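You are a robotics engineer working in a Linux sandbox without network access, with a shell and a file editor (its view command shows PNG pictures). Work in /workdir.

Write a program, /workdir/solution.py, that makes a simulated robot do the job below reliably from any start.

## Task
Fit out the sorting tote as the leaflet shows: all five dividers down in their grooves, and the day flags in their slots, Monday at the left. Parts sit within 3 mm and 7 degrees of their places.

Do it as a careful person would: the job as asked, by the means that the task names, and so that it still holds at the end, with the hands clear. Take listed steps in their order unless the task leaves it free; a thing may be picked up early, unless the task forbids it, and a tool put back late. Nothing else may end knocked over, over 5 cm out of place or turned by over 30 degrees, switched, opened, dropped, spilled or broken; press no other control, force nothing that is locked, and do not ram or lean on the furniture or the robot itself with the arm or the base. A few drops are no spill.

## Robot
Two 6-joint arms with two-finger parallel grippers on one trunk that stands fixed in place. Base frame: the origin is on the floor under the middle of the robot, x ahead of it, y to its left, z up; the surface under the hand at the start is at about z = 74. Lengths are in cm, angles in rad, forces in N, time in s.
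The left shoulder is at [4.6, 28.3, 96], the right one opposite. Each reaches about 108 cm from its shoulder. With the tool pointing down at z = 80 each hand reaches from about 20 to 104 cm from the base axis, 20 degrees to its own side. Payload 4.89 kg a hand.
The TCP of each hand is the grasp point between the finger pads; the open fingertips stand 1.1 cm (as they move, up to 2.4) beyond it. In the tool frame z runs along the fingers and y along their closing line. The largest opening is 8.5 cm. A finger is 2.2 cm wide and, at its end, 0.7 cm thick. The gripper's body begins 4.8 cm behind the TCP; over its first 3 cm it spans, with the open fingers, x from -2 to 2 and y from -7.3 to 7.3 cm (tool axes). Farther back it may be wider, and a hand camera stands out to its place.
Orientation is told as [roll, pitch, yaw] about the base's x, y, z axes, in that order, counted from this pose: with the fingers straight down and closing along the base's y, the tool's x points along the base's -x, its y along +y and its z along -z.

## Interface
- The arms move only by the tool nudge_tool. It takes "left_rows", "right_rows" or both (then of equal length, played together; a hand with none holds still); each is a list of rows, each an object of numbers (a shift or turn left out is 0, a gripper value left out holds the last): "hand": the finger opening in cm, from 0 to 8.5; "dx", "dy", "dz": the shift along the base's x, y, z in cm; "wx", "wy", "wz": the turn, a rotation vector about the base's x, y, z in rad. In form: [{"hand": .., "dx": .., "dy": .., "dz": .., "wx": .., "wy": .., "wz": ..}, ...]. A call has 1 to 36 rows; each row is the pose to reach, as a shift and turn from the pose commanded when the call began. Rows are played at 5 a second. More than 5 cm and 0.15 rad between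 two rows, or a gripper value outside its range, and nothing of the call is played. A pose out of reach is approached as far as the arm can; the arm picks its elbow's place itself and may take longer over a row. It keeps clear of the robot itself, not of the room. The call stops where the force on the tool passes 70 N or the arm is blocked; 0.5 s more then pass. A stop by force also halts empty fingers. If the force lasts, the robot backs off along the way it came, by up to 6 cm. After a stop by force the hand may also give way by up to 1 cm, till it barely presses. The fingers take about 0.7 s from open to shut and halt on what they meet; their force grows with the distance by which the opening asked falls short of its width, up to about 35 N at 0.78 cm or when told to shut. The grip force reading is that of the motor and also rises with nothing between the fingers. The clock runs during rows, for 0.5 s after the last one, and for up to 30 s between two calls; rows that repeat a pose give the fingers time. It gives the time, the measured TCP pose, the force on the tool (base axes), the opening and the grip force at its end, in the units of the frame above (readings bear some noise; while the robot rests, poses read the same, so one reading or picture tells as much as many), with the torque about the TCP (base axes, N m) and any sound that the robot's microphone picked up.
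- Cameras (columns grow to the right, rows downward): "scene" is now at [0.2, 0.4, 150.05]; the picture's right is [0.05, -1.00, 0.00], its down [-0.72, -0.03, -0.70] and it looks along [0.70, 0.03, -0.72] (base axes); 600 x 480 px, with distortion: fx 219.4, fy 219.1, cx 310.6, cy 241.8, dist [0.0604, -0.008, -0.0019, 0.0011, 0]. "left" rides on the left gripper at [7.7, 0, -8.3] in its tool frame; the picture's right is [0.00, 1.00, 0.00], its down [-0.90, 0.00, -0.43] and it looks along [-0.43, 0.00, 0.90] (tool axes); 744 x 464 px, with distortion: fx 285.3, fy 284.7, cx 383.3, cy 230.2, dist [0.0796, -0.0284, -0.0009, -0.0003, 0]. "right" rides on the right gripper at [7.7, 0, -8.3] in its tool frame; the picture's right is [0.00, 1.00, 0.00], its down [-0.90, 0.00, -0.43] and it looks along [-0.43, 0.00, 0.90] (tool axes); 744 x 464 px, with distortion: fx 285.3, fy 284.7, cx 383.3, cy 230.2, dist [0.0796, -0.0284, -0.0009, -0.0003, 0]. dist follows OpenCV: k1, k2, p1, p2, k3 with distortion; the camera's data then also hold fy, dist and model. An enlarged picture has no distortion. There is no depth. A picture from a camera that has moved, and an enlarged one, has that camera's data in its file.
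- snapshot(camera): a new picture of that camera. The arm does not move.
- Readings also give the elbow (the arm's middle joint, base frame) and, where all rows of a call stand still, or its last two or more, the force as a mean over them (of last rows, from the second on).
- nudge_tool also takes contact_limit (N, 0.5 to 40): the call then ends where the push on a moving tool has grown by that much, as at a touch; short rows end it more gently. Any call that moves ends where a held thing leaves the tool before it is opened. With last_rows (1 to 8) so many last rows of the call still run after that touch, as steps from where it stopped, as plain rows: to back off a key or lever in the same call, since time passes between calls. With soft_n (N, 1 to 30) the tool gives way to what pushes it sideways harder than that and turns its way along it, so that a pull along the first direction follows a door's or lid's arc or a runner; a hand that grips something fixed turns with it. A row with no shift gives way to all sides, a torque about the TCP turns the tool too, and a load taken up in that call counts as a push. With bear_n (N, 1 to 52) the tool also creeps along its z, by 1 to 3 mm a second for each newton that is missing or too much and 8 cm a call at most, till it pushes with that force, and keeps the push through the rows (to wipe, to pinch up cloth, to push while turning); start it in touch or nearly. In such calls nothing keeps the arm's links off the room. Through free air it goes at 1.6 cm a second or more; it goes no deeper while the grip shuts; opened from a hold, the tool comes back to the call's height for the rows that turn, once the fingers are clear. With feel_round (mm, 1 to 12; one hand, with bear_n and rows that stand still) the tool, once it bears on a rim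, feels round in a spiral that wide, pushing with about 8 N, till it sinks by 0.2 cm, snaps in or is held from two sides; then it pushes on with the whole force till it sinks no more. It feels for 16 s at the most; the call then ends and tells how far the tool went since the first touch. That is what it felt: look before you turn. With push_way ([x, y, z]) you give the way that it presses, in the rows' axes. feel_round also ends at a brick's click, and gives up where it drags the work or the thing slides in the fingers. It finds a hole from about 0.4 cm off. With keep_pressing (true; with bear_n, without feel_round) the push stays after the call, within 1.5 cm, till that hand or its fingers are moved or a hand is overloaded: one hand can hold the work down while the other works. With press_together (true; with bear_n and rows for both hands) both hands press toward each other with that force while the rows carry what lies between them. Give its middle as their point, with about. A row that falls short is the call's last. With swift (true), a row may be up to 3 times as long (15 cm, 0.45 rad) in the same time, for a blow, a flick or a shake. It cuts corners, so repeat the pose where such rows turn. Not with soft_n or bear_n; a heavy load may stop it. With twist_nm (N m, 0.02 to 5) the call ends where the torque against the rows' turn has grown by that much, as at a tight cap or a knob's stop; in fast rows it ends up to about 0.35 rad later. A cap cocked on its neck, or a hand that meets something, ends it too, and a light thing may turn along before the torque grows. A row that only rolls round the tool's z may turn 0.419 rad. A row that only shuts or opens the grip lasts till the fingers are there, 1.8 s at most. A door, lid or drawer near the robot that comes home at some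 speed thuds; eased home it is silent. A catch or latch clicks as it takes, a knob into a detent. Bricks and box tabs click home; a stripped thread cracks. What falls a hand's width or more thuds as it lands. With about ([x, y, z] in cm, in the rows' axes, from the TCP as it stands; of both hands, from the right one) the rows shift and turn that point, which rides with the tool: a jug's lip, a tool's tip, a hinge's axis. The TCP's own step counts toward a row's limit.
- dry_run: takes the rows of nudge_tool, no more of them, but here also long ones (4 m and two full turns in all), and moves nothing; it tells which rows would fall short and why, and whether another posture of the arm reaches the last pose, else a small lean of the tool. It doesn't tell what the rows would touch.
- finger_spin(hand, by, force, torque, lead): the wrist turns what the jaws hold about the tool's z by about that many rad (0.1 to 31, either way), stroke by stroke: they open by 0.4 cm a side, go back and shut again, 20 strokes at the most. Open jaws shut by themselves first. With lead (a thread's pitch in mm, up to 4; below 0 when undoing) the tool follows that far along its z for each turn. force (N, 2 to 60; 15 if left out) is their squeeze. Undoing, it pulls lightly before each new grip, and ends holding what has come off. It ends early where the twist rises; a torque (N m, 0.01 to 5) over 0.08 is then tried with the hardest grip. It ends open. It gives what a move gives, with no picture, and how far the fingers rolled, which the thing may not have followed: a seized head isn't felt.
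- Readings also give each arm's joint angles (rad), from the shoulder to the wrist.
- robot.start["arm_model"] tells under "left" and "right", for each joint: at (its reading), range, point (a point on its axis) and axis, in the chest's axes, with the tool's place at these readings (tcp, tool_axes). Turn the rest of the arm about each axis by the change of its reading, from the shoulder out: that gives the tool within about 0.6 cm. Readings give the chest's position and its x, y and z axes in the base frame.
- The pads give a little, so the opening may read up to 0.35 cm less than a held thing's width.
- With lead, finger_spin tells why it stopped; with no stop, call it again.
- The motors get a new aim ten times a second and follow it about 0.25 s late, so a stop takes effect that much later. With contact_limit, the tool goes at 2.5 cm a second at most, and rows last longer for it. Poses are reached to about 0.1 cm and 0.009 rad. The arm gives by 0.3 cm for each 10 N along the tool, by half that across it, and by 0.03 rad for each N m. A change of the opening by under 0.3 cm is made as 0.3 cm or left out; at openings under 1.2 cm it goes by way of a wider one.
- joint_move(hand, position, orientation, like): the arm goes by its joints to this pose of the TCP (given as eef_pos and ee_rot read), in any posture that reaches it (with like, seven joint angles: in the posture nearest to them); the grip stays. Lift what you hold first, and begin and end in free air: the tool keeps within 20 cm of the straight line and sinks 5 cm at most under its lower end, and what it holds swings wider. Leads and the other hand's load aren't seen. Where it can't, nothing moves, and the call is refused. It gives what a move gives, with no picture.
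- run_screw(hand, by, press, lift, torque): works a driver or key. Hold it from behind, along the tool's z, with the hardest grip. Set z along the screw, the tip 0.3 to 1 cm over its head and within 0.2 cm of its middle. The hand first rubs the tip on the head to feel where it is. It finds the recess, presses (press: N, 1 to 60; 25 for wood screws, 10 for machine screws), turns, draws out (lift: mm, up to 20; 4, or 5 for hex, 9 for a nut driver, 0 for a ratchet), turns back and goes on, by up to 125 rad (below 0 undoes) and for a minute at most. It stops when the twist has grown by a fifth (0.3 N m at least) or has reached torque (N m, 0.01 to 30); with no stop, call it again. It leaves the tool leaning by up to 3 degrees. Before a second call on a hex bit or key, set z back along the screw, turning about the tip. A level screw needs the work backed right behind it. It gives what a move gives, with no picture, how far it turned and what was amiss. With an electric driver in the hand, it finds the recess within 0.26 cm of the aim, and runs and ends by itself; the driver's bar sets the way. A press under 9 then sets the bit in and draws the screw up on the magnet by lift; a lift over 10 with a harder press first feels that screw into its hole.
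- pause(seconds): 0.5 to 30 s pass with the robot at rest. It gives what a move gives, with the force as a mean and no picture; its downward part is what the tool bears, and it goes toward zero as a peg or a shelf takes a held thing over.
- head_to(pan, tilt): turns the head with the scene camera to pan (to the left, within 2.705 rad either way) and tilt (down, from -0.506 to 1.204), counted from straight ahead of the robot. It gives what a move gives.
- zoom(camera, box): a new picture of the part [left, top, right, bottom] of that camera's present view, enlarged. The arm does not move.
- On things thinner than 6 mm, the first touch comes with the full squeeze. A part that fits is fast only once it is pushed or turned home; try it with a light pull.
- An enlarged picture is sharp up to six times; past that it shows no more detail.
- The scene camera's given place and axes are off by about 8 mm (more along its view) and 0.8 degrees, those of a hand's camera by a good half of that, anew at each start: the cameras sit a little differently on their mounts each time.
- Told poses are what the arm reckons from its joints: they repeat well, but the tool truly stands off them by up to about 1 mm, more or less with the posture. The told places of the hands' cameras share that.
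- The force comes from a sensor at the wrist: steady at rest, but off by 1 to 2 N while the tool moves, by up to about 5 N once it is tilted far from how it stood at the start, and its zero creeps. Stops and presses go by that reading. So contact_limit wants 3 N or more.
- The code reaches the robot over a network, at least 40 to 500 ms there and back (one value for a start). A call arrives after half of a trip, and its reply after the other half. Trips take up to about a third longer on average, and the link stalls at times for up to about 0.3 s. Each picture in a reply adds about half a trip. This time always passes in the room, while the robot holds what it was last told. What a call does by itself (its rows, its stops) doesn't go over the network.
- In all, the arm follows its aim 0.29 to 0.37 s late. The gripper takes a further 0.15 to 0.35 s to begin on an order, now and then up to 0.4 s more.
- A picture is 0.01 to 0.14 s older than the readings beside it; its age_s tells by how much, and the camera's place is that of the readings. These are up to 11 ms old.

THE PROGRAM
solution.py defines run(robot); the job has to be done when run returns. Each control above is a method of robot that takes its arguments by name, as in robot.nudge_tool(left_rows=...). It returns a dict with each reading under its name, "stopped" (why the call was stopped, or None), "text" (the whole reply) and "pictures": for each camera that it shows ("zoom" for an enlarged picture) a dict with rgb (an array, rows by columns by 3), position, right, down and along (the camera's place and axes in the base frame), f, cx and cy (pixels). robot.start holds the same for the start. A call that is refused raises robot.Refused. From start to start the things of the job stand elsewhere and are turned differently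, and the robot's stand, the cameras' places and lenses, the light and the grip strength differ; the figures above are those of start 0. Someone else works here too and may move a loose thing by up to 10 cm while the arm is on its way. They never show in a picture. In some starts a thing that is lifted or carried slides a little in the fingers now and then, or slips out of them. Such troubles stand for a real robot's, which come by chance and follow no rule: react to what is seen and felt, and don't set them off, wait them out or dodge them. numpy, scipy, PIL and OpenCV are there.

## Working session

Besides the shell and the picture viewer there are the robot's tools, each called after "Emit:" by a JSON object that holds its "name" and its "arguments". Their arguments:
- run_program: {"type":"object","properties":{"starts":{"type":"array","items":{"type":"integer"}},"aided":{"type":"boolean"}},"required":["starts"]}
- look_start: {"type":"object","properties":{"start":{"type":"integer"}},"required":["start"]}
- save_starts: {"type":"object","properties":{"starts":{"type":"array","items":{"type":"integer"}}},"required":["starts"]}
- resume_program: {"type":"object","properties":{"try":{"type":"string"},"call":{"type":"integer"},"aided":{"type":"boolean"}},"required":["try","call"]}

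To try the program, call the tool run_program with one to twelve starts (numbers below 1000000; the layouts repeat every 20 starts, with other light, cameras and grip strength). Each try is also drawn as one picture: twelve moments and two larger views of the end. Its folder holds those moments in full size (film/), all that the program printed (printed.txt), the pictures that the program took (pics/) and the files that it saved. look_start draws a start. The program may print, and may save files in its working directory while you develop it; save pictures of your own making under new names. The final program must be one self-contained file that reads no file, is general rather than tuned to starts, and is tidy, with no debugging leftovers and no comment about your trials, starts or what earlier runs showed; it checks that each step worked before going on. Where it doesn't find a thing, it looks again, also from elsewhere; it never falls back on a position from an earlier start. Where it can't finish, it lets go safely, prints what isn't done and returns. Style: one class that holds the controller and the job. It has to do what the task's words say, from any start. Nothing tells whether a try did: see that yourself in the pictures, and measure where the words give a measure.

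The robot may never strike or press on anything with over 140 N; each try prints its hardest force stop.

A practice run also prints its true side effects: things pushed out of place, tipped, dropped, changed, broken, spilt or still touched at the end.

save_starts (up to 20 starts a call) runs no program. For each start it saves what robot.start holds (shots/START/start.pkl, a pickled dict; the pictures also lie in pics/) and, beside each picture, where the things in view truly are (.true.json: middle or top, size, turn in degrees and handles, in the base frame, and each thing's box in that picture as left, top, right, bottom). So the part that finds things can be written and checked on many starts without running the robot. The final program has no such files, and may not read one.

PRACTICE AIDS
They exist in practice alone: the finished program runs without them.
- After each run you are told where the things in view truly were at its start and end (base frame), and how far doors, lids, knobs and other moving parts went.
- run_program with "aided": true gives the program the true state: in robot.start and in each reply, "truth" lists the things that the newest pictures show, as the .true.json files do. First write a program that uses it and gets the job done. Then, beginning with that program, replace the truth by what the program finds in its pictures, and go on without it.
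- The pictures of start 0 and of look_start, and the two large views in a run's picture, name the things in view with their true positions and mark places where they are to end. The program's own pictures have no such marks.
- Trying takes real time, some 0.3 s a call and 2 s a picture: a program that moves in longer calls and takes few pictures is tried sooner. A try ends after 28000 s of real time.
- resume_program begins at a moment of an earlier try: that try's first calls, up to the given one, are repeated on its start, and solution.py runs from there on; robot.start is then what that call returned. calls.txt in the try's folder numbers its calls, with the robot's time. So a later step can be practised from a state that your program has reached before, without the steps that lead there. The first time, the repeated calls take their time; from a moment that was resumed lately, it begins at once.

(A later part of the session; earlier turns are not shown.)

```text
truly, at the start (base frame, cm): sorting tote middle [68.3, -11.3, 76.5], turned -98.0 degrees; long divider middle [73.1, 27.4, 77.8], turned 0.0 degrees; short divider middle [73.1, 23.4, 77.8], turned 0.0 degrees; short divider middle [73.1, 19.4, 77.8], turned 0.0 degrees; short divider middle [73.1, 15.4, 77.8], turned 0.0 degrees; short divider middle [73.0, 11.4, 77.8], turned 0.0 degrees; red day flag middle [75.5, -35.6, 77.0], turned -71.0 degrees; orange day flag middle [69.0, -41.2, 77.0], turned -71.0 degrees; yellow day flag middle [77.6, -41.5, 77.0], turned -71.0 degrees; green day flag middle [71.1, -47.1, 77.0], turned -71.0 degrees; purple day flag middle [67.0, -35.4, 77.0], turned -71.0 degrees; divider stand middle [73.1, 19.4, 75.2], turned -90.0 degrees; return label middle [60.9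, -64.5, 81.5], turned -90.0 degrees; flag stand middle [72.8, -39.9, 75.1], turned -71.0 degrees; label feeder middle [64.9, -64.5, 77.7], turned -90.0 degrees; charger box middle [48.3, -64.5, 75.0], turned -94.0 degrees
truly, at the end (base frame, cm): sorting tote middle [67.6, -11.0, 76.5], turned -99.0 degrees; long divider middle [66.7, -10.9, 77.4], turned -99.0 degrees; short divider middle [66.3, -14.0, 77.4], turned -8.0 degrees; short divider middle [67.2, -7.8, 77.4], turned -9.0 degrees; short divider middle [65.4, -20.1, 77.4], turned -8.0 degrees; short divider middle [68.1, -1.7, 77.4], turned -9.0 degrees; red day flag middle [76.5, 0.1, 79.7], turned -99.0 degrees; orange day flag middle [75.6, -5.9, 79.7], turned -99.0 degrees; yellow day flag middle [74.7, -12.1, 79.7], turned -99.0 degrees; green day flag middle [73.8, -18.3, 79.7], turned -99.0 degrees; purple day flag middle [72.9, -24.4, 79.7], turned -98.0 degrees; folded orange t-shirt middle [48.4, 47.7, 77.0], turned -89.0 degrees; folded orange t-shirt middle [48.9, 48.2, 75.0], turned -91.0 degrees; return label middle [60.9, -64.5, 81.5], turned -90.0 degrees; charger box middle [48.3, -64.5, 75.0], turned -94.0 degrees; earphone box middle [38.3, -64.5, 74.9], turned -87.0 degrees
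.001]
 fit83 [98, 99, 100] flag purple [72.85 -24.29 80.58 | -0.003 0.001 1.425] d[0.01 0.02 -0.00 | -0.001 0.002 0.001] seen 137 share 0.76 span 1.0 sp [0.039 0.031 0.03  0.003 0.008 0.005]
> measure purple flag = obj held [0.06 0.00 -4.60 | 0.000 -0.000 0.000]
  #284 t536.0 r n5 d(0.03,-0.01,-1.21)  cl6 -> [72.84, -24.33, 83.95] [-0.002, 0.0, 1.424] F[-1.2, -0.4, 0.3] T[0.09, -0.19, 0.03] gap0.81  
    TRUE purple day flag [72.8, -24.4, 81.5] yaw -99.0 tilt 0 [79.4, 83.6] was [72.8, -24.4, 82.7] -99.0
   rel [-0.05 0.01 1.77 | -0.003 0.001 0.002] want [0.00 0.00 1.80 | 0.000 0.000 0.000]
  #285 t539.1 r n11 d(0.00,-0.00,-2.40)  cl12 -> [72.9, -24.3, 82.19] [-0.002, 0.0, 1.424] F[-1.3, -0.7, 1.2] T[0.11, -0.16, 0.05] gap0.81 STOP stopped in row 11 (right hand): the force on the tool changed by as much as was asked; the commanded pose now lies on the row's line, as far along as the tool got stopped in row 11 (right hand): the force on the tool changed by as much as was asked; the commanded pose now lies on the row's line, as far along as the tool got
    TRUE purple day flag [72.9, -24.4, 79.7] yaw -98.0 tilt 0 [77.6, 81.8] was [72.8, -24.4, 81.5] -99.0
   rel [-0.01 -0.04 0.01 | -0.003 0.001 0.002] want [-0.00 0.00 -0.60 | 0.000 0.000 0.000]
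> insert purple flag = True held [0.06 0.02 -4.60 | -0.001 0.001 0.001]
  #286 t540.6 r n1 d(0.00,0.00,0.00) 2.2 cl -> [72.9, -24.3, 82.18] [-0.002, 0.0, 1.424] F[-1.0, -0.4, 0.6] T[0.08, -0.16, 0.04] gap2.19  
  #287 t542.5 r n5 d(0.00,0.00,9.00)  cl -> [72.95, -24.29, 91.17] [-0.002, 0.0, 1.424] F[-0.8, -0.3, -0.7] T[0.06, -0.13, 0.0] gap2.19  
 fit84 [101, 102] tote blue [67.60 -10.93 73.99 | -0.000 -0.000 -0.149] d[0.02 -0.01 0.02 | -0.000 0.000 -0.000] seen 79 share 0.89 span 1.0 sp [0.037 0.036 0.023 0.    0.    0.001]
 fit84 [101, 102] flag purple [72.94 -24.26 77.58 | -0.009 -0.009 1.433] d[-0.02 -0.08 0.01 | -0.009 -0.009 0.010] seen 130 share 0.89 span 1.0 sp [0.039 0.038 0.029 0.006 0.006 0.004]
> measure purple flag = obj held [0.06 0.02 -4.60 | -0.001 0.001 0.001]
> seated purple flag = True held [0.06 0.02 -4.60 | -0.001 0.001 0.001]
> install purple flag = True held [0.06 0.02 -4.60 | -0.001 0.001 0.001]
  #290 t544.8 l n2 d(-0.01,-0.01,-0.00)  cl -> [48.02, 46.03, 100.01] [0.002, 0.002, -0.003] F[-0.1, 0.0, 0.8] T[0.01, -0.02, -0.02] gap2.19  
  #291 t548.9 r n16 d(-24.92,-21.70,8.82)  cl -> [47.97, -46.04, 99.99] [0.002, 0.002, 0.004] F[-0.7, -0.1, -0.1] T[0.03, -0.11, 0.02] gap2.19  
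real 565 cpu 14

start 7: the program ran to its end; ended at 322 s after 184 calls; force stops 0; side effects: none; picture: runs/007_start7/film.png
truly, at the start (base frame, cm): sorting tote middle [68.9, -4.6, 76.5], turned -104.0 degrees; long divider middle [75.2, 35.0, 77.8], turned 0.0 degrees; short divider middle [75.2, 31.0, 77.8], turned 0.0 degrees; short divider middle [75.2, 27.0, 77.8], turned 0.0 degrees; short divider middle [75.1, 23.0, 77.8], turned 0.0 degrees; short divider middle [75.1, 19.0, 77.8], turned 0.0 degrees; red day flag middle [79.5, -31.1, 77.0], turned -94.0 degrees; orange day flag middle [71.3, -33.6, 77.0], turned -94.0 degrees; yellow day flag middle [79.1, -37.3, 77.0], turned -94.0 degrees; green day flag middle [70.9, -39.8, 77.0], turned -94.0 degrees; purple day flag middle [71.7, -27.4, 77.0], turned -94.0 degrees; divider stand middle [75.2, 27.0, 75.2], turned -90.0 degrees; flag stand middle [75.3, -33.9, 75.1], turned -94.0 degrees; return label middle [60.9, -59.5, 81.5], turned -90.0 degrees; leaflet middle [90.7, -5.6, 88.2], turned -90.0 degrees; label feeder middle [64.9, -59.5, 77.7], turned -90.0 degrees
truly, at the end (base frame, cm): sorting tote middle [68.3, -4.2, 76.5], turned -104.0 degrees; long divider middle [67.5, -4.0, 77.4], turned -104.0 degrees; short divider middle [65.3, -13.1, 77.4], turned -14.0 degrees; short divider middle [68.3, -1.0, 77.4], turned -14.0 degrees; short divider middle [66.8, -7.1, 77.4], turned -14.0 degrees; short divider middle [69.8, 5.0, 77.4], turned -14.0 degrees; red day flag middle [63.5, -31.2, 74.4], turned -91.0 degrees; orange day flag middle [71.3, -33.6, 77.0], turned -94.0 degrees; yellow day flag middle [79.1, -37.3, 77.0], turned -94.0 degrees;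 green day flag middle [70.9, -39.8, 77.0], turned -94.0 degrees; purple day flag middle [71.7, -27.4, 77.0], turned -94.0 degrees; folded orange t-shirt middle [48.4, 52.7, 77.0], turned -89.0 degrees; folded orange t-shirt middle [48.9, 53.2, 75.0], turned -91.0 degrees; return label middle [60.9, -59.5, 81.5], turned -90.0 degrees; charger box middle [48.3, -59.5, 75.0], turned -94.0 degrees; earphone box middle [38.3, -59.5, 74.9], turned -87.0 degrees
 2.6 cl -> [79.75, -28.18, 86.43] [0.003, 0.002, 1.499] F[-0.2, -1.2, 0.2] T[0.15, -0.03, -0.01] gap2.65  
 fit45 [59] flag red [79.47 -31.08 74.85 | -0.002 -0.000 1.507] d[0.05 0.06 -0.01 | -0.001 -0.000 0.009] seen 139 share 0.95 span 1.0 sp [0.04  0.036 0.043 0.003 0.003 0.004]
  #174 t304.6 r n3 d(-0.28,-2.93,-3.50)  cl -> [79.4, -31.06, 82.91] [-0.004, -0.002, 1.508] F[0.2, -0.2, 0.2] T[0.03, 0.04, 0.01] gap2.65  
  #175 t306.9 r n8 d(0.02,-0.01,-3.49)  cl6 -> [79.49, -31.04, 79.46] [-0.004, 0.0, 1.508] F[-0.2, 0.2, -0.2] T[-0.03, -0.04, -0.02] gap2.65  
 fit46 [60] flag red [79.51 -31.01 74.86 | -0.002 -0.000 1.485] d[0.08 -0.03 0.01 | -0.000 -0.000 -0.022] seen 108 share 0.95 span 0.7 sp [0.045 0.035 0.047 0.003 0.003 0.006]
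  #177 t308.6 r n1 d(0.00,0.00,0.00) 0.0 cl -> [79.5, -31.04, 79.47] [-0.004, 0.0, 1.508] F[0.0, 0.0, 0.0] T[0.01, -0.01, -0.02] gap0.82  
  #178 t311.1 r n9 d(0.00,0.00,9.00)  cl -> [79.48, -31.02, 88.49] [-0.004, 0.0, 1.508] F[-0.3, -0.1, -0.3] T[0.02, -0.05, -0.03] gap0.82  
    TRUE red day flag [79.5, -31.1, 86.0] yaw -94.0 tilt 0 [83.9, 88.1] was [79.5, -31.1, 77.0] -94.0
> fetch red flag = True held [0.04 0.00 -4.61 | 0.000 -0.000 0.000]
  #179 t313.3 r n7 d(-13.12,0.00,0.00)  cl -> [66.32, -31.08, 88.44] [-0.004, 0.0, 1.508] F[0.3, -0.2, -0.3] T[0.04, 0.06, 0.0] gap0.82  
    TRUE red day flag [66.3, -31.1, 86.0] yaw -94.0 tilt 0 [83.9, 88.1] was [79.5, -31.1, 86.0] -94.0
  #180 t315.5 r n17 d(0.01,37.13,0.01)  cl -> [66.35, -15.86, 88.41] [-0.001, 0.003, 1.438] F[0.1, -1.0, -0.9] T[0.17, 0.01, -0.02] gap0.0 STOP stopped in row 8 (right hand): the held thing left the tool; the commanded pose is now the measured one heard: thud / stopped in row 8 (right hand): the held thing left the tool; the commanded pose is now the measured one
    TRUE red day flag [63.5, -31.2, 74.4] yaw -91.0 tilt 90 [74.0, 74.8] was [66.3, -31.1, 86.0] -94.0
> carry red flag = False held [0.04 0.00 -4.61 | 0.000 -0.000 0.000]
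> install red flag = False held [0.04 0.00 -4.61 | 0.000 -0.000 0.000]
Not done: red flag
  #182 t316.7 l n2 d(0.02,0.02,0.02)  cl -> [47.94, 45.94, 99.94] [0.004, -0.004, -0.003] F[-0.1, 0.5, 0.0] T[-0.07, -0.01, -0.01] gap2.21  
  #183 t317.9 r n2 d(0.00,0.00,1.59)  cl -> [66.32, -15.88, 90.01] [-0.002, 0.0, 1.438] F[-0.2, 0.0, -0.4] T[-0.02, -0.01, -0.02] gap0.0  
  #184 t322.0 r n17 d(-18.34,-30.13,10.00)  cl -> [48.01, -46.03, 100.02] [-0.004, 0.003, 0.002] F[0.3, 0.0, -0.6] T[0.01, 0.07, -0.04] gap0.0  
real 358 cpu 10

start 8: the program ran to its end; ended at 541 s after 299 calls; force stops 0; side effects: none; picture: runs/007_start8/film.png
truly, at the start (base frame, cm): sorting tote middle [64.9, -6.6, 76.5], turned -92.0 degrees; long divider middle [68.3, 29.2, 77.8], turned -1.0 degrees; short divider middle [68.2, 25.2, 77.8], turned -1.0 degrees; short divider middle [68.1, 21.2, 77.8], turned -1.0 degrees; short divider middle [68.0, 17.2, 77.8], turned -1.0 degrees; short divider middle [67.9, 13.2, 77.8], turned -1.0 degrees; red day flag middle [64.7, -34.3, 77.0], turned -95.0 degrees; orange day flag middle [56.5, -36.8, 77.0], turned -95.0 degrees; yellow day flag middle [64.2, -40.5, 77.0], turned -95.0 degrees; green day flag middle [56.0, -42.9, 77.0], turned -95.0 degrees; purple day flag middle [57.0, -30.6, 77.0], turned -95.0 degrees; return label middle [55.9, -59.5, 81.5], turned -90.0 degrees; label feeder middle [59.9, -59.5, 77.7], turned -90.0 degrees; flag stand middle [60.5, -37.1, 75.1], turned -95.0 degrees; divider stand middle [68.1, 21.2, 75.2], turned -91.0 degrees; charger box middle [43.3, -59.5, 75.0], turned -94.0 degrees
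truly, at the end (base frame, cm): sorting tote middle [64.4, -6.1, 76.5], turned -92.0 degrees; long divider middle [63.6, -6.0, 77.4], turned -92.0 degrees; short divider middle [63.3, -15.3, 77.4], turned -2.0 degrees; short divider middle [63.5, -9.2, 77.4], turned -2.0 degrees; short divider middle [63.7, -2.9, 77.4], turned -2.0 degrees; short divider middle [63.9, 3.2, 77.4], turned -2.0 degrees; red day flag middle [72.0, 6.0, 79.7], turned -92.0 degrees; orange day flag middle [71.8, -0.1, 79.7], turned -92.0 degrees; yellow day flag middle [71.6, -6.3, 79.7], turned -92.0 degrees; green day flag middle [71.4, -12.5, 79.7], turned -92.0 degrees; purple day flag middle [71.2, -18.7, 79.7], turned -92.0 degrees; return label middle [55.9, -59.5, 81.5], turned -90.0 degrees; folded orange t-shirt middle [43.4, 52.7, 77.0], turned -89.0 degrees; folded orange t-shirt middle [43.9, 53.2, 75.0], turned -91.0 degrees; label feeder middle [59.9, -59.5, 77.7], turned -90.0 degrees; charger box middle [43.3, -59.5, 75.0], turned -94.0 degrees
  0.    0.001]
 fit84 [103, 104, 105] flag purple [71.04 -18.74 80.52 | 0.004 0.022 1.536] d[0.01 0.02 -0.04 | 0.004 0.025 -0.001] seen 152 share 0.97 span 0.6 sp [0.046 0.03  0.027 0.003 0.011 0.003]
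> measure purple flag = obj held [-0.00 0.00 -4.57 | 0.000 -0.002 0.000]
  #292 t527.8 r n4 d(0.00,0.03,-1.16)  cl6 -> [71.16, -18.77, 84.0] [-0.002, -0.021, 1.538] F[-0.8, 0.3, 0.5] T[-0.04, -0.1, 0.0] gap0.8  
    TRUE purple day flag [71.2, -18.7, 81.5] yaw -92.0 tilt 1 [79.4, 83.7] was [71.1, -18.7, 82.7] -92.0
   rel [-0.02 -0.04 1.78 | 0.002 0.003 -0.000] want [0.00 0.00 1.80 | 0.000 0.000 0.000]
  #293 t531.0 r n11 d(0.00,0.00,-2.40)  cl12 -> [71.14, -18.75, 82.17] [-0.002, -0.016, 1.536] F[0.0, -0.3, 0.8] T[0.06, 0.0, 0.0] gap0.8 STOP stopped in row 11 (right hand): the force on the tool changed by as much as was asked; the commanded pose now lies on the row's line, as far along as the tool got stopped in row 11 (right hand): the force on the tool changed by as much as was asked; the commanded pose now lies on the row's line, as far along as the tool got
    TRUE purple day flag [71.2, -18.7, 79.7] yaw -92.0 tilt 1 [77.6, 81.9] was [71.2, -18.7, 81.5] -92.0
   rel [-0.03 -0.02 -0.05 | 0.002 0.008 -0.002] want [-0.00 0.00 -0.60 | 0.000 0.000 0.000]
> insert purple flag = True held [0.01 0.02 -4.61 | 0.004 0.024 -0.001]
  #294 t532.5 r n1 d(0.00,0.00,0.00) 2.2 cl -> [71.14, -18.76, 82.17] [-0.002, -0.016, 1.536] F[0.0, -0.2, 0.6] T[0.04, 0.01, 0.0] gap2.2  
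  #295 t534.4 r n5 d(0.00,0.00,9.00)  cl -> [71.13, -18.77, 91.14] [-0.002, -0.016, 1.536] F[-0.3, 0.6, 0.3] T[-0.07, -0.03, -0.01] gap2.2  
 fit85 [106, 107] tote blue [64.37 -6.01 74.01 | 0.000 -0.000 -0.033] d[0.03 0.01 0.00 | 0.000 0.000 0.001] seen 94 share 0.90 span 1.0 sp [0.036 0.04  0.023 0.    0.    0.001]
 fit85 [106, 107] flag purple [71.17 -18.66 77.49 | -0.008 -0.003 1.543] d[-0.02 -0.05 -0.12 | -0.008 -0.003 0.006] seen 123 share 0.90 span 1.0 sp [0.042 0.038 0.032 0.006 0.007 0.004]
> measure purple flag = obj held [0.01 0.02 -4.61 | 0.004 0.024 -0.001]
> seated purple flag = True held [0.01 0.02 -4.61 | 0.004 0.024 -0.001]
> install purple flag = True held [0.01 0.02 -4.61 | 0.004 0.024 -0.001]
  #298 t536.6 l n2 d(0.00,0.00,0.01)  cl -> [48.0, 45.97, 99.98] [0.002, -0.002, -0.003] F[0.2, -0.4, -0.2] T[0.06, 0.03, 0.02] gap2.2  
  #299 t541.0 r n18 d(-23.14,-27.24,8.84)  cl -> [47.99, -45.95, 99.98] [-0.002, -0.003, -0.003] F[0.0, 0.0, 0.9] T[0.0, 0.01, 0.0] gap2.2  
real 570 cpu 14

start 9: the program ran to its end; ended at 390 s after 224 calls; force stops 0; side effects: none; picture: runs/007_start9/film.png
truly, at the start (base frame, cm): sorting tote middle [59.5, 5.1, 76.5], turned -81.0 degrees; long divider middle [67.8, 44.6, 77.8], turned -4.0 degrees; short divider middle [67.6, 40.6, 77.8], turned -4.0 degrees; short divider middle [67.3, 36.6, 77.8], turned -4.0 degrees; short divider middle [67.0, 32.6, 77.8], turned -4.0 degrees; short divider middle [66.8, 28.6, 77.8], turned -4.0 degrees; red day flag middle [61.2, -23.1, 77.0], turned -110.0 degrees; orange day flag middle [52.6, -23.3, 77.0], turned -110.0 degrees; yellow day flag middle [59.1, -29.0, 77.0], turned -110.0 degrees; green day flag middle [50.5, -29.2, 77.0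], turned -110.0 degrees; purple day flag middle [54.7, -17.5, 77.0], turned -110.0 degrees; flag stand middle [56.3, -24.7, 75.1], turned -110.0 degrees; divider stand middle [67.3, 36.6, 75.2], turned -94.0 degrees; return label middle [50.9, -49.5, 81.5], turned -90.0 degrees; leaflet middle [81.7, 3.0, 88.2], turned -90.0 degrees; label feeder middle [54.9, -49.5, 77.7], turned -90.0 degrees
truly, at the end (base frame, cm): sorting tote middle [58.8, 5.1, 76.5], turned -81.0 degrees; long divider middle [58.0, 5.0, 77.4], turned -81.0 degrees; short divider middle [59.4, -4.2, 77.4], turned 9.0 degrees; short divider middle [58.4, 1.9, 77.4], turned 9.0 degrees; short divider middle [56.5, 14.2, 77.4], turned 9.0 degrees; short divider middle [57.5, 8.1, 77.4], turned 9.0 degrees; red day flag middle [63.9, 18.5, 79.7], turned -81.0 degrees; orange day flag middle [52.6, -23.3, 77.0], turned -110.0 degrees; yellow day flag middle [59.1, -29.0, 77.0], turned -110.0 degrees; green day flag middle [50.5, -29.2, 77.0], turned -110.0 degrees; purple day flag middle [54.7, -17.5, 77.0], turned -110.0 degrees; return label middle [50.9, -49.5, 81.5], turned -90.0 degrees; label feeder middle [54.9, -49.5, 77.7], turned -90.0 degrees; charger box middle [38.3, -49.5, 75.0], turned -94.0 degrees; folded orange t-shirt middle [38.4, 62.7, 77.0], turned -89.0 degrees; folded orange t-shirt middle [38.9, 63.2, 75.0], turned -91.0 degrees
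 | -0.001 -0.001 1.208] d[0.07 -0.03 -0.00 | -0.001 -0.000 -0.011] seen 42 share 0.34 span 0.7 sp [0.059 0.034 0.05  0.003 0.003 0.005]
> fetch orange flag = False 
  #211 t368.3 r n6 d(0.00,0.00,10.50)  cl -> [52.6, -23.42, 90.02] [-0.002, -0.002, 1.22] F[-0.2, 0.5, -1.0] T[-0.07, -0.04, -0.01] gap2.65  
  #212 t371.9 r n14 d(8.22,2.50,8.99) 8.5 cl -> [60.8, -20.95, 98.95] [0.0, -0.002, 0.002] F[-0.4, -0.3, -0.4] T[0.03, -0.07, -0.01] gap8.48  
  #214 t374.1 r n6 d(0.00,-9.99,0.02) 8.5 cl -> [60.86, -30.94, 98.98] [0.0, -0.002, 0.002] F[0.2, 0.6, -0.3] T[-0.08, 0.04, 0.0] gap8.48  
 fit62 [74, 75] flag orange [52.59 -23.47 74.91 | -0.001 -0.000 1.231] d[-0.35 0.11 0.01 | -0.001 -0.000 0.002] seen 246 share 0.84 span 1.0 sp [0.034 0.032 0.047 0.002 0.003 0.004]
 fit63 [74, 75] flag orange [52.26 -24.17 74.91 | -0.001 -0.000 1.222] d[0.87 0.01 0.01 | -0.001 -0.000 -0.349] seen 138 share 0.47 span 0.8 sp [0.055 0.032 0.049 0.003 0.003 0.008]
 fit64 [74, 75] flag orange [52.99 -22.55 74.91 | -0.001 -0.000 1.225] d[-1.51 0.09 0.01 | -0.001 -0.000 -0.346] seen 138 share 0.47 span 0.9 sp [0.076 0.032 0.049 0.003 0.003 0.007]
> search orange flag = [52.59 -23.47 74.91 | -0.001 -0.000 1.231] 
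  #216 t378.1 r n14 d(-7.25,10.28,-12.48) 2.6 cl -> [53.58, -20.63, 86.55] [0.002, 0.003, 1.233] F[0.0, -0.4, 0.3] T[0.05, -0.01, 0.01] gap2.55  
 fit65 [76] flag orange [52.59 -23.40 74.90 | -0.000 -0.000 1.220] d[0.07 0.02 -0.01 | 0.001 -0.000 -0.011] seen 136 share 0.93 span 1.0 sp [0.042 0.036 0.046 0.003 0.003 0.004]
  #218 t379.9 r n3 d(-0.99,-2.77,-3.52)  cl -> [52.52, -23.41, 83.02] [0.004, 0.001, 1.222] F[0.2, 0.2, 0.7] T[-0.01, 0.04, 0.01] gap2.55  
  #219 t382.5 r n9 d(0.02,0.00,-3.51)  cl6 -> [52.63, -23.4, 79.49] [0.004, 0.003, 1.222] F[-0.3, 0.0, 0.8] T[-0.01, -0.04, 0.01] gap2.55  
 fit66 [77] flag orange [52.45 -23.65 74.90 | 0.000 -0.000 1.226] d[-0.28 0.04 0.00 | 0.001 -0.000 0.005] seen 36 share 0.28 span 0.8 sp [0.115 0.034 0.049 0.003 0.003 0.007]
> fetch orange flag = False 
> install orange flag = False 
Not done: orange flag
  #222 t384.0 l n2 d(0.00,-0.01,-0.00)  cl -> [48.0, 46.02, 100.0] [-0.005, 0.002, 0.002] F[0.3, -0.2, 0.4] T[0.05, 0.05, 0.0] gap2.21  
  #223 t386.0 r n6 d(0.00,0.00,10.50)  cl -> [52.61, -23.39, 90.03] [0.002, 0.001, 1.222] F[0.1, -0.1, -0.4] T[0.02, 0.01, -0.01] gap2.55  
  #224 t389.6 r n14 d(-4.60,-22.60,9.99)  cl -> [47.98, -45.98, 100.01] [0.003, -0.005, 0.002] F[0.1, 0.4, 0.2] T[-0.06, 0.01, 0.0] gap2.55  
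real 427 cpu 12

start 10: the program ran to its end; ended at 473 s after 225 calls; force stops 0; side effects: none; picture: runs/007_start10/film.png
truly, at the start (base frame, cm): sorting tote middle [66.7, -6.8, 76.5], turned -90.0 degrees; long divider middle [70.1, 33.4, 77.8], turned 1.0 degrees; short divider middle [70.2, 29.4, 77.8], turned 1.0 degrees; short divider middle [70.2, 25.4, 77.8], turned 1.0 degrees; short divider middle [70.3, 21.4, 77.8], turned 1.0 degrees; short divider middle [70.3, 17.4, 77.8], turned 1.0 degrees; red day flag middle [72.2, -31.1, 77.0], turned -82.0 degrees; orange day flag middle [64.8, -35.3, 77.0], turned -82.0 degrees; yellow day flag middle [73.1, -37.2, 77.0], turned -82.0 degrees; green day flag middle [65.6, -41.4, 77.0], turned -82.0 degrees; purple day flag middle [63.9, -29.1, 77.0], turned -82.0 degrees; divider stand middle [70.2, 25.4, 75.2], turned -89.0 degrees; flag stand middle [68.7, -34.7, 75.1], turned -82.0 degrees; leaflet middle [86.6, -5.7, 88.2], turned -91.0 degrees; return label middle [55.9, -59.5, 81.5], turned -90.0 degrees; label feeder middle [59.9, -59.5, 77.7], turned -90.0 degrees
truly, at the end (base frame, cm): sorting tote middle [66.1, -6.6, 76.5], turned -90.0 degrees; long divider middle [65.2, -6.6, 77.4], turned -90.0 degrees; short divider middle [65.2, -15.9, 77.4], turned 0.0 degrees; short divider middle [65.2, -9.7, 77.4], turned 0.0 degrees; short divider middle [65.2, -3.5, 77.4], turned 0.0 degrees; short divider middle [65.3, 2.7, 77.4], turned 0.0 degrees; red day flag middle [73.3, 5.7, 79.7], turned -90.0 degrees; orange day flag middle [64.8, -35.3, 77.0], turned -82.0 degrees; yellow day flag middle [73.1, -37.2, 77.0], turned -82.0 degrees; green day flag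 middle [65.6, -41.4, 77.0], turned -82.0 degrees; purple day flag middle [63.9, -29.1, 77.0], turned -82.0 degrees; return label middle [55.9, -59.5, 81.5], turned -90.0 degrees; folded orange t-shirt middle [43.3, 52.7, 77.0], turned -89.0 degrees; folded orange t-shirt middle [43.9, 53.3, 75.0], turned -91.0 degrees; label feeder middle [59.9, -59.5, 77.7], turned -90.0 degrees; charger box middle [43.3, -59.5, 75.0], turned -94.0 degrees
4.86 | -0.002 0.000 1.706] d[-0.22 0.04 0.00 | 0.000 -0.000 0.003] seen 28 share 0.24 span 0.2 sp [0.147 0.039 0.049 0.003 0.003 0.011]
> fetch orange flag = False 
  #212 t444.4 r n6 d(0.00,0.00,10.54)  cl -> [64.76, -35.2, 90.0] [-0.007, -0.002, 1.705] F[0.0, -0.7, -0.8] T[0.11, -0.01, -0.04] gap2.63  
  #213 t449.2 r n19 d(3.28,2.62,9.00) 8.5 cl -> [68.04, -32.57, 99.02] [-0.002, -0.002, -0.003] F[0.4, -0.4, -0.4] T[0.08, 0.05, -0.04] gap8.51  
  #215 t452.0 r n6 d(0.00,-10.00,-0.01) 8.5 cl -> [68.05, -42.64, 99.03] [-0.002, -0.002, -0.002] F[0.6, 0.1, -0.4] T[0.01, 0.1, -0.04] gap8.51  
 fit61 [74, 75] flag orange [64.78 -35.39 74.88 | -0.003 0.001 1.710] d[-0.00 0.08 -0.02 | -0.003 0.001 0.139] seen 258 share 0.83 span 1.0 sp [0.034 0.033 0.047 0.002 0.003 0.005]
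 fit62 [74, 75] flag orange [64.48 -33.29 74.89 | -0.001 -0.000 1.706] d[-0.10 -0.13 -0.01 | -0.001 -0.000 -0.265] seen 92 share 0.30 span 0.7 sp [0.042 0.036 0.049 0.003 0.003 0.014]
 fit63 [74, 75] flag orange [65.08 -37.84 74.89 | -0.001 0.000 1.686] d[-0.14 -0.57 -0.01 | -0.001 0.000 0.456] seen 86 share 0.26 span 0.5 sp [0.043 0.043 0.049 0.003 0.003 0.022]
> search orange flag = [64.78 -35.39 74.88 | -0.003 0.001 1.710] 
  #217 t457.8 r n20 d(-3.72,10.19,-12.53) 2.6 cl -> [64.3, -32.41, 86.4] [-0.005, 0.004, 1.71] F[0.9, -0.4, -0.3] T[0.08, 0.13, -0.02] gap2.63  
 fit64 [76] flag orange [64.77 -35.29 74.90 | -0.003 0.001 1.696] d[0.09 -0.01 0.02 | 0.000 -0.000 -0.014] seen 113 share 0.77 span 1.0 sp [0.047 0.037 0.047 0.003 0.003 0.005]
  #219 t460.2 r n3 d(0.43,-2.88,-3.45)  cl -> [64.77, -35.3, 83.04] [-0.005, 0.004, 1.695] F[0.7, -0.4, -0.4] T[0.07, 0.12, -0.02] gap2.63  
  #220 t463.1 r n9 d(0.00,0.00,-3.51)  cl6 -> [64.75, -35.29, 79.5] [-0.005, 0.004, 1.695] F[0.8, -0.6, -0.2] T[0.1, 0.13, 0.01] gap2.63  
 fit65 [77] flag orange [64.80 -35.32 74.90 | -0.003 0.001 1.674] d[-0.03 -0.03 -0.00 | 0.000 -0.000 -0.022] seen 4 share 0.04 span 0.2 sp [0.371 0.039 0.05  0.003 0.003 0.014]
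> fetch orange flag = False 
> install orange flag = False 
Not done: orange flag
  #223 t465.7 l n2 d(0.00,-0.01,-0.01)  cl -> [48.0, 46.01, 100.03] [0.0, -0.004, 0.0] F[-0.1, -0.5, 0.4] T[0.06, -0.03, 0.0] gap2.21  
  #224 t467.9 r n6 d(0.00,0.00,10.50)  cl -> [64.78, -35.3, 90.02] [0.0, 0.003, 1.695] F[0.4, -0.6, -1.1] T[0.1, 0.05, -0.04] gap2.63  
  #225 t472.8 r n19 d(-16.77,-10.70,9.99)  cl -> [48.0, -45.99, 100.0] [0.005, -0.002, 0.0] F[0.7, -0.4, -0.6] T[0.08, 0.1, -0.01] gap2.63  
real 470 cpu 12

start 11: the program ran to its end; ended at 528 s after 299 calls; force stops 0; side effects: none; picture: runs/007_start11/film.png
truly, at the start (base frame, cm): sorting tote middle [70.5, 4.0, 76.5], turned -81.0 degrees; long divider middle [75.8, 43.0, 77.8], turned -8.0 degrees; short divider middle [75.2, 39.0, 77.8], turned -8.0 degrees; short divider middle [74.7, 35.0, 77.8], turned -8.0 degrees; short divider middle [74.2, 31.1, 77.8], turned -8.0 degrees; short divider middle [73.6, 27.1, 77.8], turned -8.0 degrees; red day flag middle [72.4, -21.5, 77.0], turned -97.0 degrees; orange day flag middle [64.1, -23.5, 77.0], turned -97.0 degrees; yellow day flag middle [71.6, -27.7, 77.0], turned -97.0 degrees; green day flag middle [63.3, -29.7, 77.0], turned -97.0 degrees; purple day flag middle [64.9, -17.4, 77.0], turned -97.0 degrees; divider stand middle [74.7, 35.0, 75.2], turned -98.0 degrees; leaflet middle [91.7, 3.0, 88.2], turned -90.0 degrees; flag stand middle [68.0, -24.1, 75.1], turned -97.0 degrees; return label middle [60.9, -49.5, 81.5], turned -90.0 degrees
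truly, at the end (base frame, cm): sorting tote middle [69.7, 4.2, 76.5], turned -81.0 degrees; long divider middle [68.9, 4.0, 77.4], turned -81.0 degrees; short divider middle [70.3, -5.1, 77.4], turned 9.0 degrees; short divider middle [69.3, 1.0, 77.4], turned 9.0 degrees; short divider middle [68.4, 7.1, 77.4], turned 9.0 degrees; short divider middle [67.4, 13.2, 77.4], turned 9.0 degrees; red day flag middle [74.8, 17.5, 79.7], turned -81.0 degrees; orange day flag middle [75.8, 11.4, 79.7], turned -81.0 degrees; yellow day flag middle [76.8, 5.4, 79.7], turned -81.0 degrees; green day flag middle [77.8, -0.8, 79.7], turned -81.0 degrees; purple day flag middle [78.7, -6.9, 79.7], turned -81.0 degrees; return label middle [60.9, -49.5, 81.5], turned -90.0 degrees; charger box middle [48.3, -49.5, 75.0], turned -94.0 degrees; earphone box middle [38.3, -49.5, 74.9], turned -87.0 degrees; folded orange t-shirt middle [48.4, 62.7, 77.0], turned -89.0 degrees; label feeder middle [64.9, -49.5, 77.7], turned -90.0 degrees
.7] yaw -81.0 tilt 0 [80.6, 84.8] was [78.7, -7.0, 86.0] -81.0
   rel [0.00 0.01 3.06 | -0.003 0.005 -0.002] want [0.00 0.00 3.00 | 0.000 0.000 0.000]
 fit89 [102, 103, 104] tote blue [69.62 4.23 73.98 | -0.000 -0.000 0.157] d[0.01 0.03 0.01 | -0.000 -0.000 0.000] seen 57 share 0.88 span 1.0 sp [0.035 0.036 0.022 0.    0.    0.001]
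 fit89 [102, 103, 104] flag purple [78.66 -6.98 80.63 | -0.003 0.026 1.727] d[-0.09 0.01 -0.00 | -0.000 0.021 0.001] seen 87 share 0.85 span 0.9 sp [0.043 0.031 0.031 0.003 0.009 0.005]
> measure purple flag = obj held [-0.12 0.00 -4.61 | 0.000 0.001 0.000]
  #292 t514.4 r n4 d(0.02,0.02,-1.18)  cl6 -> [78.62, -6.83, 83.97] [0.002, -0.026, 1.726] F[0.6, -0.1, 0.6] T[-0.01, 0.1, 0.0] gap0.79  
    TRUE purple day flag [78.7, -7.0, 81.5] yaw -81.0 tilt 1 [79.3, 83.6] was [78.7, -7.0, 82.7] -81.0
   rel [-0.04 0.06 1.77 | 0.002 -0.004 -0.002] want [0.00 0.00 1.80 | 0.000 0.000 0.000]
  #293 t517.4 r n11 d(0.00,-0.00,-2.40)  cl12 -> [78.67, -6.75, 82.25] [-0.001, -0.019, 1.724] F[-1.7, -1.4, 12.0] T[-0.22, 0.14, -0.04] gap0.79  
    TRUE purple day flag [78.7, -6.9, 79.7] yaw -81.0 tilt 1 [77.6, 81.9] was [78.7, -7.0, 81.5] -81.0
   rel [-0.00 -0.01 0.05 | -0.001 0.003 -0.004] want [-0.00 0.00 -0.60 | 0.000 0.000 0.000]
> insert purple flag = True held [-0.21 0.01 -4.61 | -0.000 0.022 0.001]
  #294 t519.2 r n1 d(0.00,0.00,0.00) 2.2 cl -> [78.67, -6.74, 82.24] [-0.002, -0.017, 1.724] F[1.0, 0.0, 0.4] T[-0.02, 0.15, 0.02] gap2.21  
  #295 t521.0 r n5 d(0.00,0.00,9.00)  cl -> [78.66, -6.76, 90.62] [-0.002, -0.017, 1.724] F[1.1, -0.4, -0.6] T[0.05, 0.17, 0.0] gap2.21  
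 fit90 [105, 106] tote blue [69.62 4.23 73.98 | -0.000 -0.000 0.158] d[0.00 0.00 -0.00 | -0.000 -0.000 0.000] seen 79 share 0.90 span 1.0 sp [0.037 0.037 0.023 0.    0.    0.001]
 fit90 [105, 106] flag purple [78.68 -6.87 77.55 | -0.002 -0.000 1.731] d[-0.00 -0.01 -0.03 | -0.002 -0.000 0.002] seen 117 share 0.80 span 1.0 sp [0.039 0.035 0.029 0.004 0.007 0.004]
> measure purple flag = obj held [-0.21 0.01 -4.61 | -0.000 0.022 0.001]
> seated purple flag = True held [-0.21 0.01 -4.61 | -0.000 0.022 0.001]
> install purple flag = True held [-0.21 0.01 -4.61 | -0.000 0.022 0.001]
  #298 t522.8 l n2 d(0.00,-0.01,-0.00)  cl -> [48.02, 46.0, 99.99] [-0.003, 0.004, -0.002] F[-0.3, -0.4, -0.1] T[0.06, -0.04, 0.02] gap2.21  
  #299 t528.2 r n23 d(-30.66,-39.24,9.38)  cl -> [47.97, -46.0, 100.0] [0.007, -0.009, 0.002] F[0.9, -0.4, -0.3] T[0.05, 0.15, 0.0] gap2.21  
real 561 cpu 16

start 12: the program ran to its end; ended at 553 s after 288 calls; force stops 0; side effects: none; picture: runs/007_start12/film.png
truly, at the start (base frame, cm): sorting tote middle [57.9, 3.3, 76.5], turned -84.0 degrees; long divider middle [65.0, 43.7, 77.8], turned -4.0 degrees; short divider middle [64.7, 39.7, 77.8], turned -4.0 degrees; short divider middle [64.5, 35.8, 77.8], turned -4.0 degrees; short divider middle [64.2, 31.8, 77.8], turned -4.0 degrees; short divider middle [63.9, 27.8, 77.8], turned -4.0 degrees; red day flag middle [63.0, -22.8, 77.0], turned -89.0 degrees; orange day flag middle [55.0, -26.0, 77.0], turned -89.0 degrees; yellow day flag middle [63.1, -29.0, 77.0], turned -89.0 degrees; green day flag middle [55.2, -32.2, 77.0], turned -89.0 degrees; purple day flag middle [54.9, -19.8, 77.0], turned -89.0 degrees; divider stand middle [64.5, 35.8, 75.2], turned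 -94.0 degrees; return label middle [50.9, -49.5, 81.5], turned -90.0 degrees; label feeder middle [54.9, -49.5, 77.7], turned -90.0 degrees; flag stand middle [59.0, -26.0, 75.1], turned -89.0 degrees; leaflet middle [78.4, -6.6, 88.2], turned -92.0 degrees
truly, at the end (base frame, cm): sorting tote middle [57.1, 3.5, 76.5], turned -84.0 degrees; long divider middle [56.3, 3.4, 77.4], turned -84.0 degrees; short divider middle [55.4, 12.6, 77.4], turned 6.0 degrees; short divider middle [56.7, 0.3, 77.4], turned 6.0 degrees; short divider middle [56.0, 6.5, 77.4], turned 6.0 degrees; short divider middle [57.3, -5.9, 77.4], turned 6.0 degrees; red day flag middle [63.0, 16.5, 79.7], turned -84.0 degrees; orange day flag middle [63.7, 10.4, 79.7], turned -84.0 degrees; yellow day flag middle [64.3, 4.3, 79.7], turned -84.0 degrees; green day flag middle [64.9, -1.9, 79.7], turned -84.0 degrees; purple day flag middle [65.6, -8.1, 79.7], turned -84.0 degrees; return label middle [50.9, -49.5, 81.5], turned -90.0 degrees; label feeder middle [54.9, -49.5, 77.7], turned -90.0 degrees; charger box middle [38.3, -49.5, 75.0], turned -94.0 degrees; folded orange t-shirt middle [38.3, 62.7, 77.0], turned -89.0 degrees; divider stand middle [64.5, 35.8, 75.2], turned -94.0 degrees
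0 sp [0.035 0.036 0.023 0.    0.    0.001]
 fit89 [98, 99, 100] flag purple [65.60 -8.20 80.45 | -0.002 -0.003 1.673] d[-0.07 -0.01 -0.16 | -0.002 -0.005 0.001] seen 96 share 0.64 span 0.4 sp [0.045 0.031 0.036 0.003 0.009 0.005]
> measure purple flag = obj held [0.07 0.00 -4.62 | 0.000 0.001 0.000]
  #281 t538.7 r n4 d(-0.02,0.09,-1.03)  cl6 -> [65.6, -8.09, 84.18] [0.0, 0.0, 1.672] F[0.2, -0.1, 0.5] T[0.04, 0.02, 0.0] gap0.8  
    TRUE purple day flag [65.6, -8.1, 81.5] yaw -84.0 tilt 0 [79.4, 83.6] was [65.6, -8.2, 82.5] -84.0
   rel [0.01 -0.03 1.80 | -0.002 -0.003 0.000] want [0.00 0.00 1.80 | 0.000 0.000 0.000]
  #282 t541.9 r n11 d(0.00,0.00,-2.40)  cl12 -> [65.61, -8.09, 82.42] [0.0, 0.0, 1.672] F[-0.2, 0.0, 1.5] T[0.05, -0.06, -0.01] gap0.8 STOP stopped in row 11 (right hand): the force on the tool changed by as much as was asked; the commanded pose now lies on the row's line, as far along as the tool got stopped in row 11 (right hand): the force on the tool changed by as much as was asked; the commanded pose now lies on the row's line, as far along as the tool got
    TRUE purple day flag [65.6, -8.1, 79.7] yaw -84.0 tilt 0 [77.6, 81.8] was [65.6, -8.1, 81.5] -84.0
   rel [0.01 -0.04 0.04 | -0.002 -0.003 0.000] want [-0.00 0.00 -0.60 | 0.000 0.000 0.000]
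> insert purple flag = True held [0.00 -0.01 -4.78 | -0.002 -0.003 0.001]
  #283 t543.4 r n1 d(0.00,0.00,0.00) 2.2 cl -> [65.61, -8.09, 82.42] [0.0, 0.0, 1.672] F[-0.1, 0.0, 0.6] T[0.01, -0.03, 0.0] gap2.16  
  #284 t545.3 r n5 d(0.00,0.00,9.00)  cl -> [65.57, -8.09, 91.37] [0.0, 0.0, 1.672] F[0.2, 0.0, -0.3] T[0.01, 0.02, 0.0] gap2.16  
 fit90 [101, 102] tote blue [57.15 3.49 73.98 | 0.000 -0.000 0.103] d[0.00 0.00 -0.01 | 0.000 -0.000 0.000] seen 99 share 0.93 span 1.0 sp [0.037 0.036 0.023 0.    0.    0.001]
 fit90 [101, 102] flag purple [65.58 -8.07 77.56 | -0.005 0.002 1.678] d[0.03 -0.01 -0.03 | -0.005 0.002 0.005] seen 113 share 0.77 span 1.0 sp [0.038 0.038 0.029 0.006 0.007 0.004]
> measure purple flag = obj held [0.00 -0.01 -4.78 | -0.002 -0.003 0.001]
> seated purple flag = True held [0.00 -0.01 -4.78 | -0.002 -0.003 0.001]
> install purple flag = True held [0.00 -0.01 -4.78 | -0.002 -0.003 0.001]
  #287 t547.8 l n2 d(0.00,-0.01,-0.00)  cl -> [48.02, 46.0, 100.0] [-0.002, 0.0, -0.002] F[-0.2, 0.5, 0.1] T[-0.07, 0.0, 0.0] gap2.2  
  #288 t552.5 r n19 d(-17.60,-37.91,8.59)  cl -> [48.05, -46.02, 100.0] [0.004, -0.003, 0.0] F[0.1, 0.3, 0.3] T[-0.05, 0.01, -0.01] gap2.16  
real 573 cpu 16
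```

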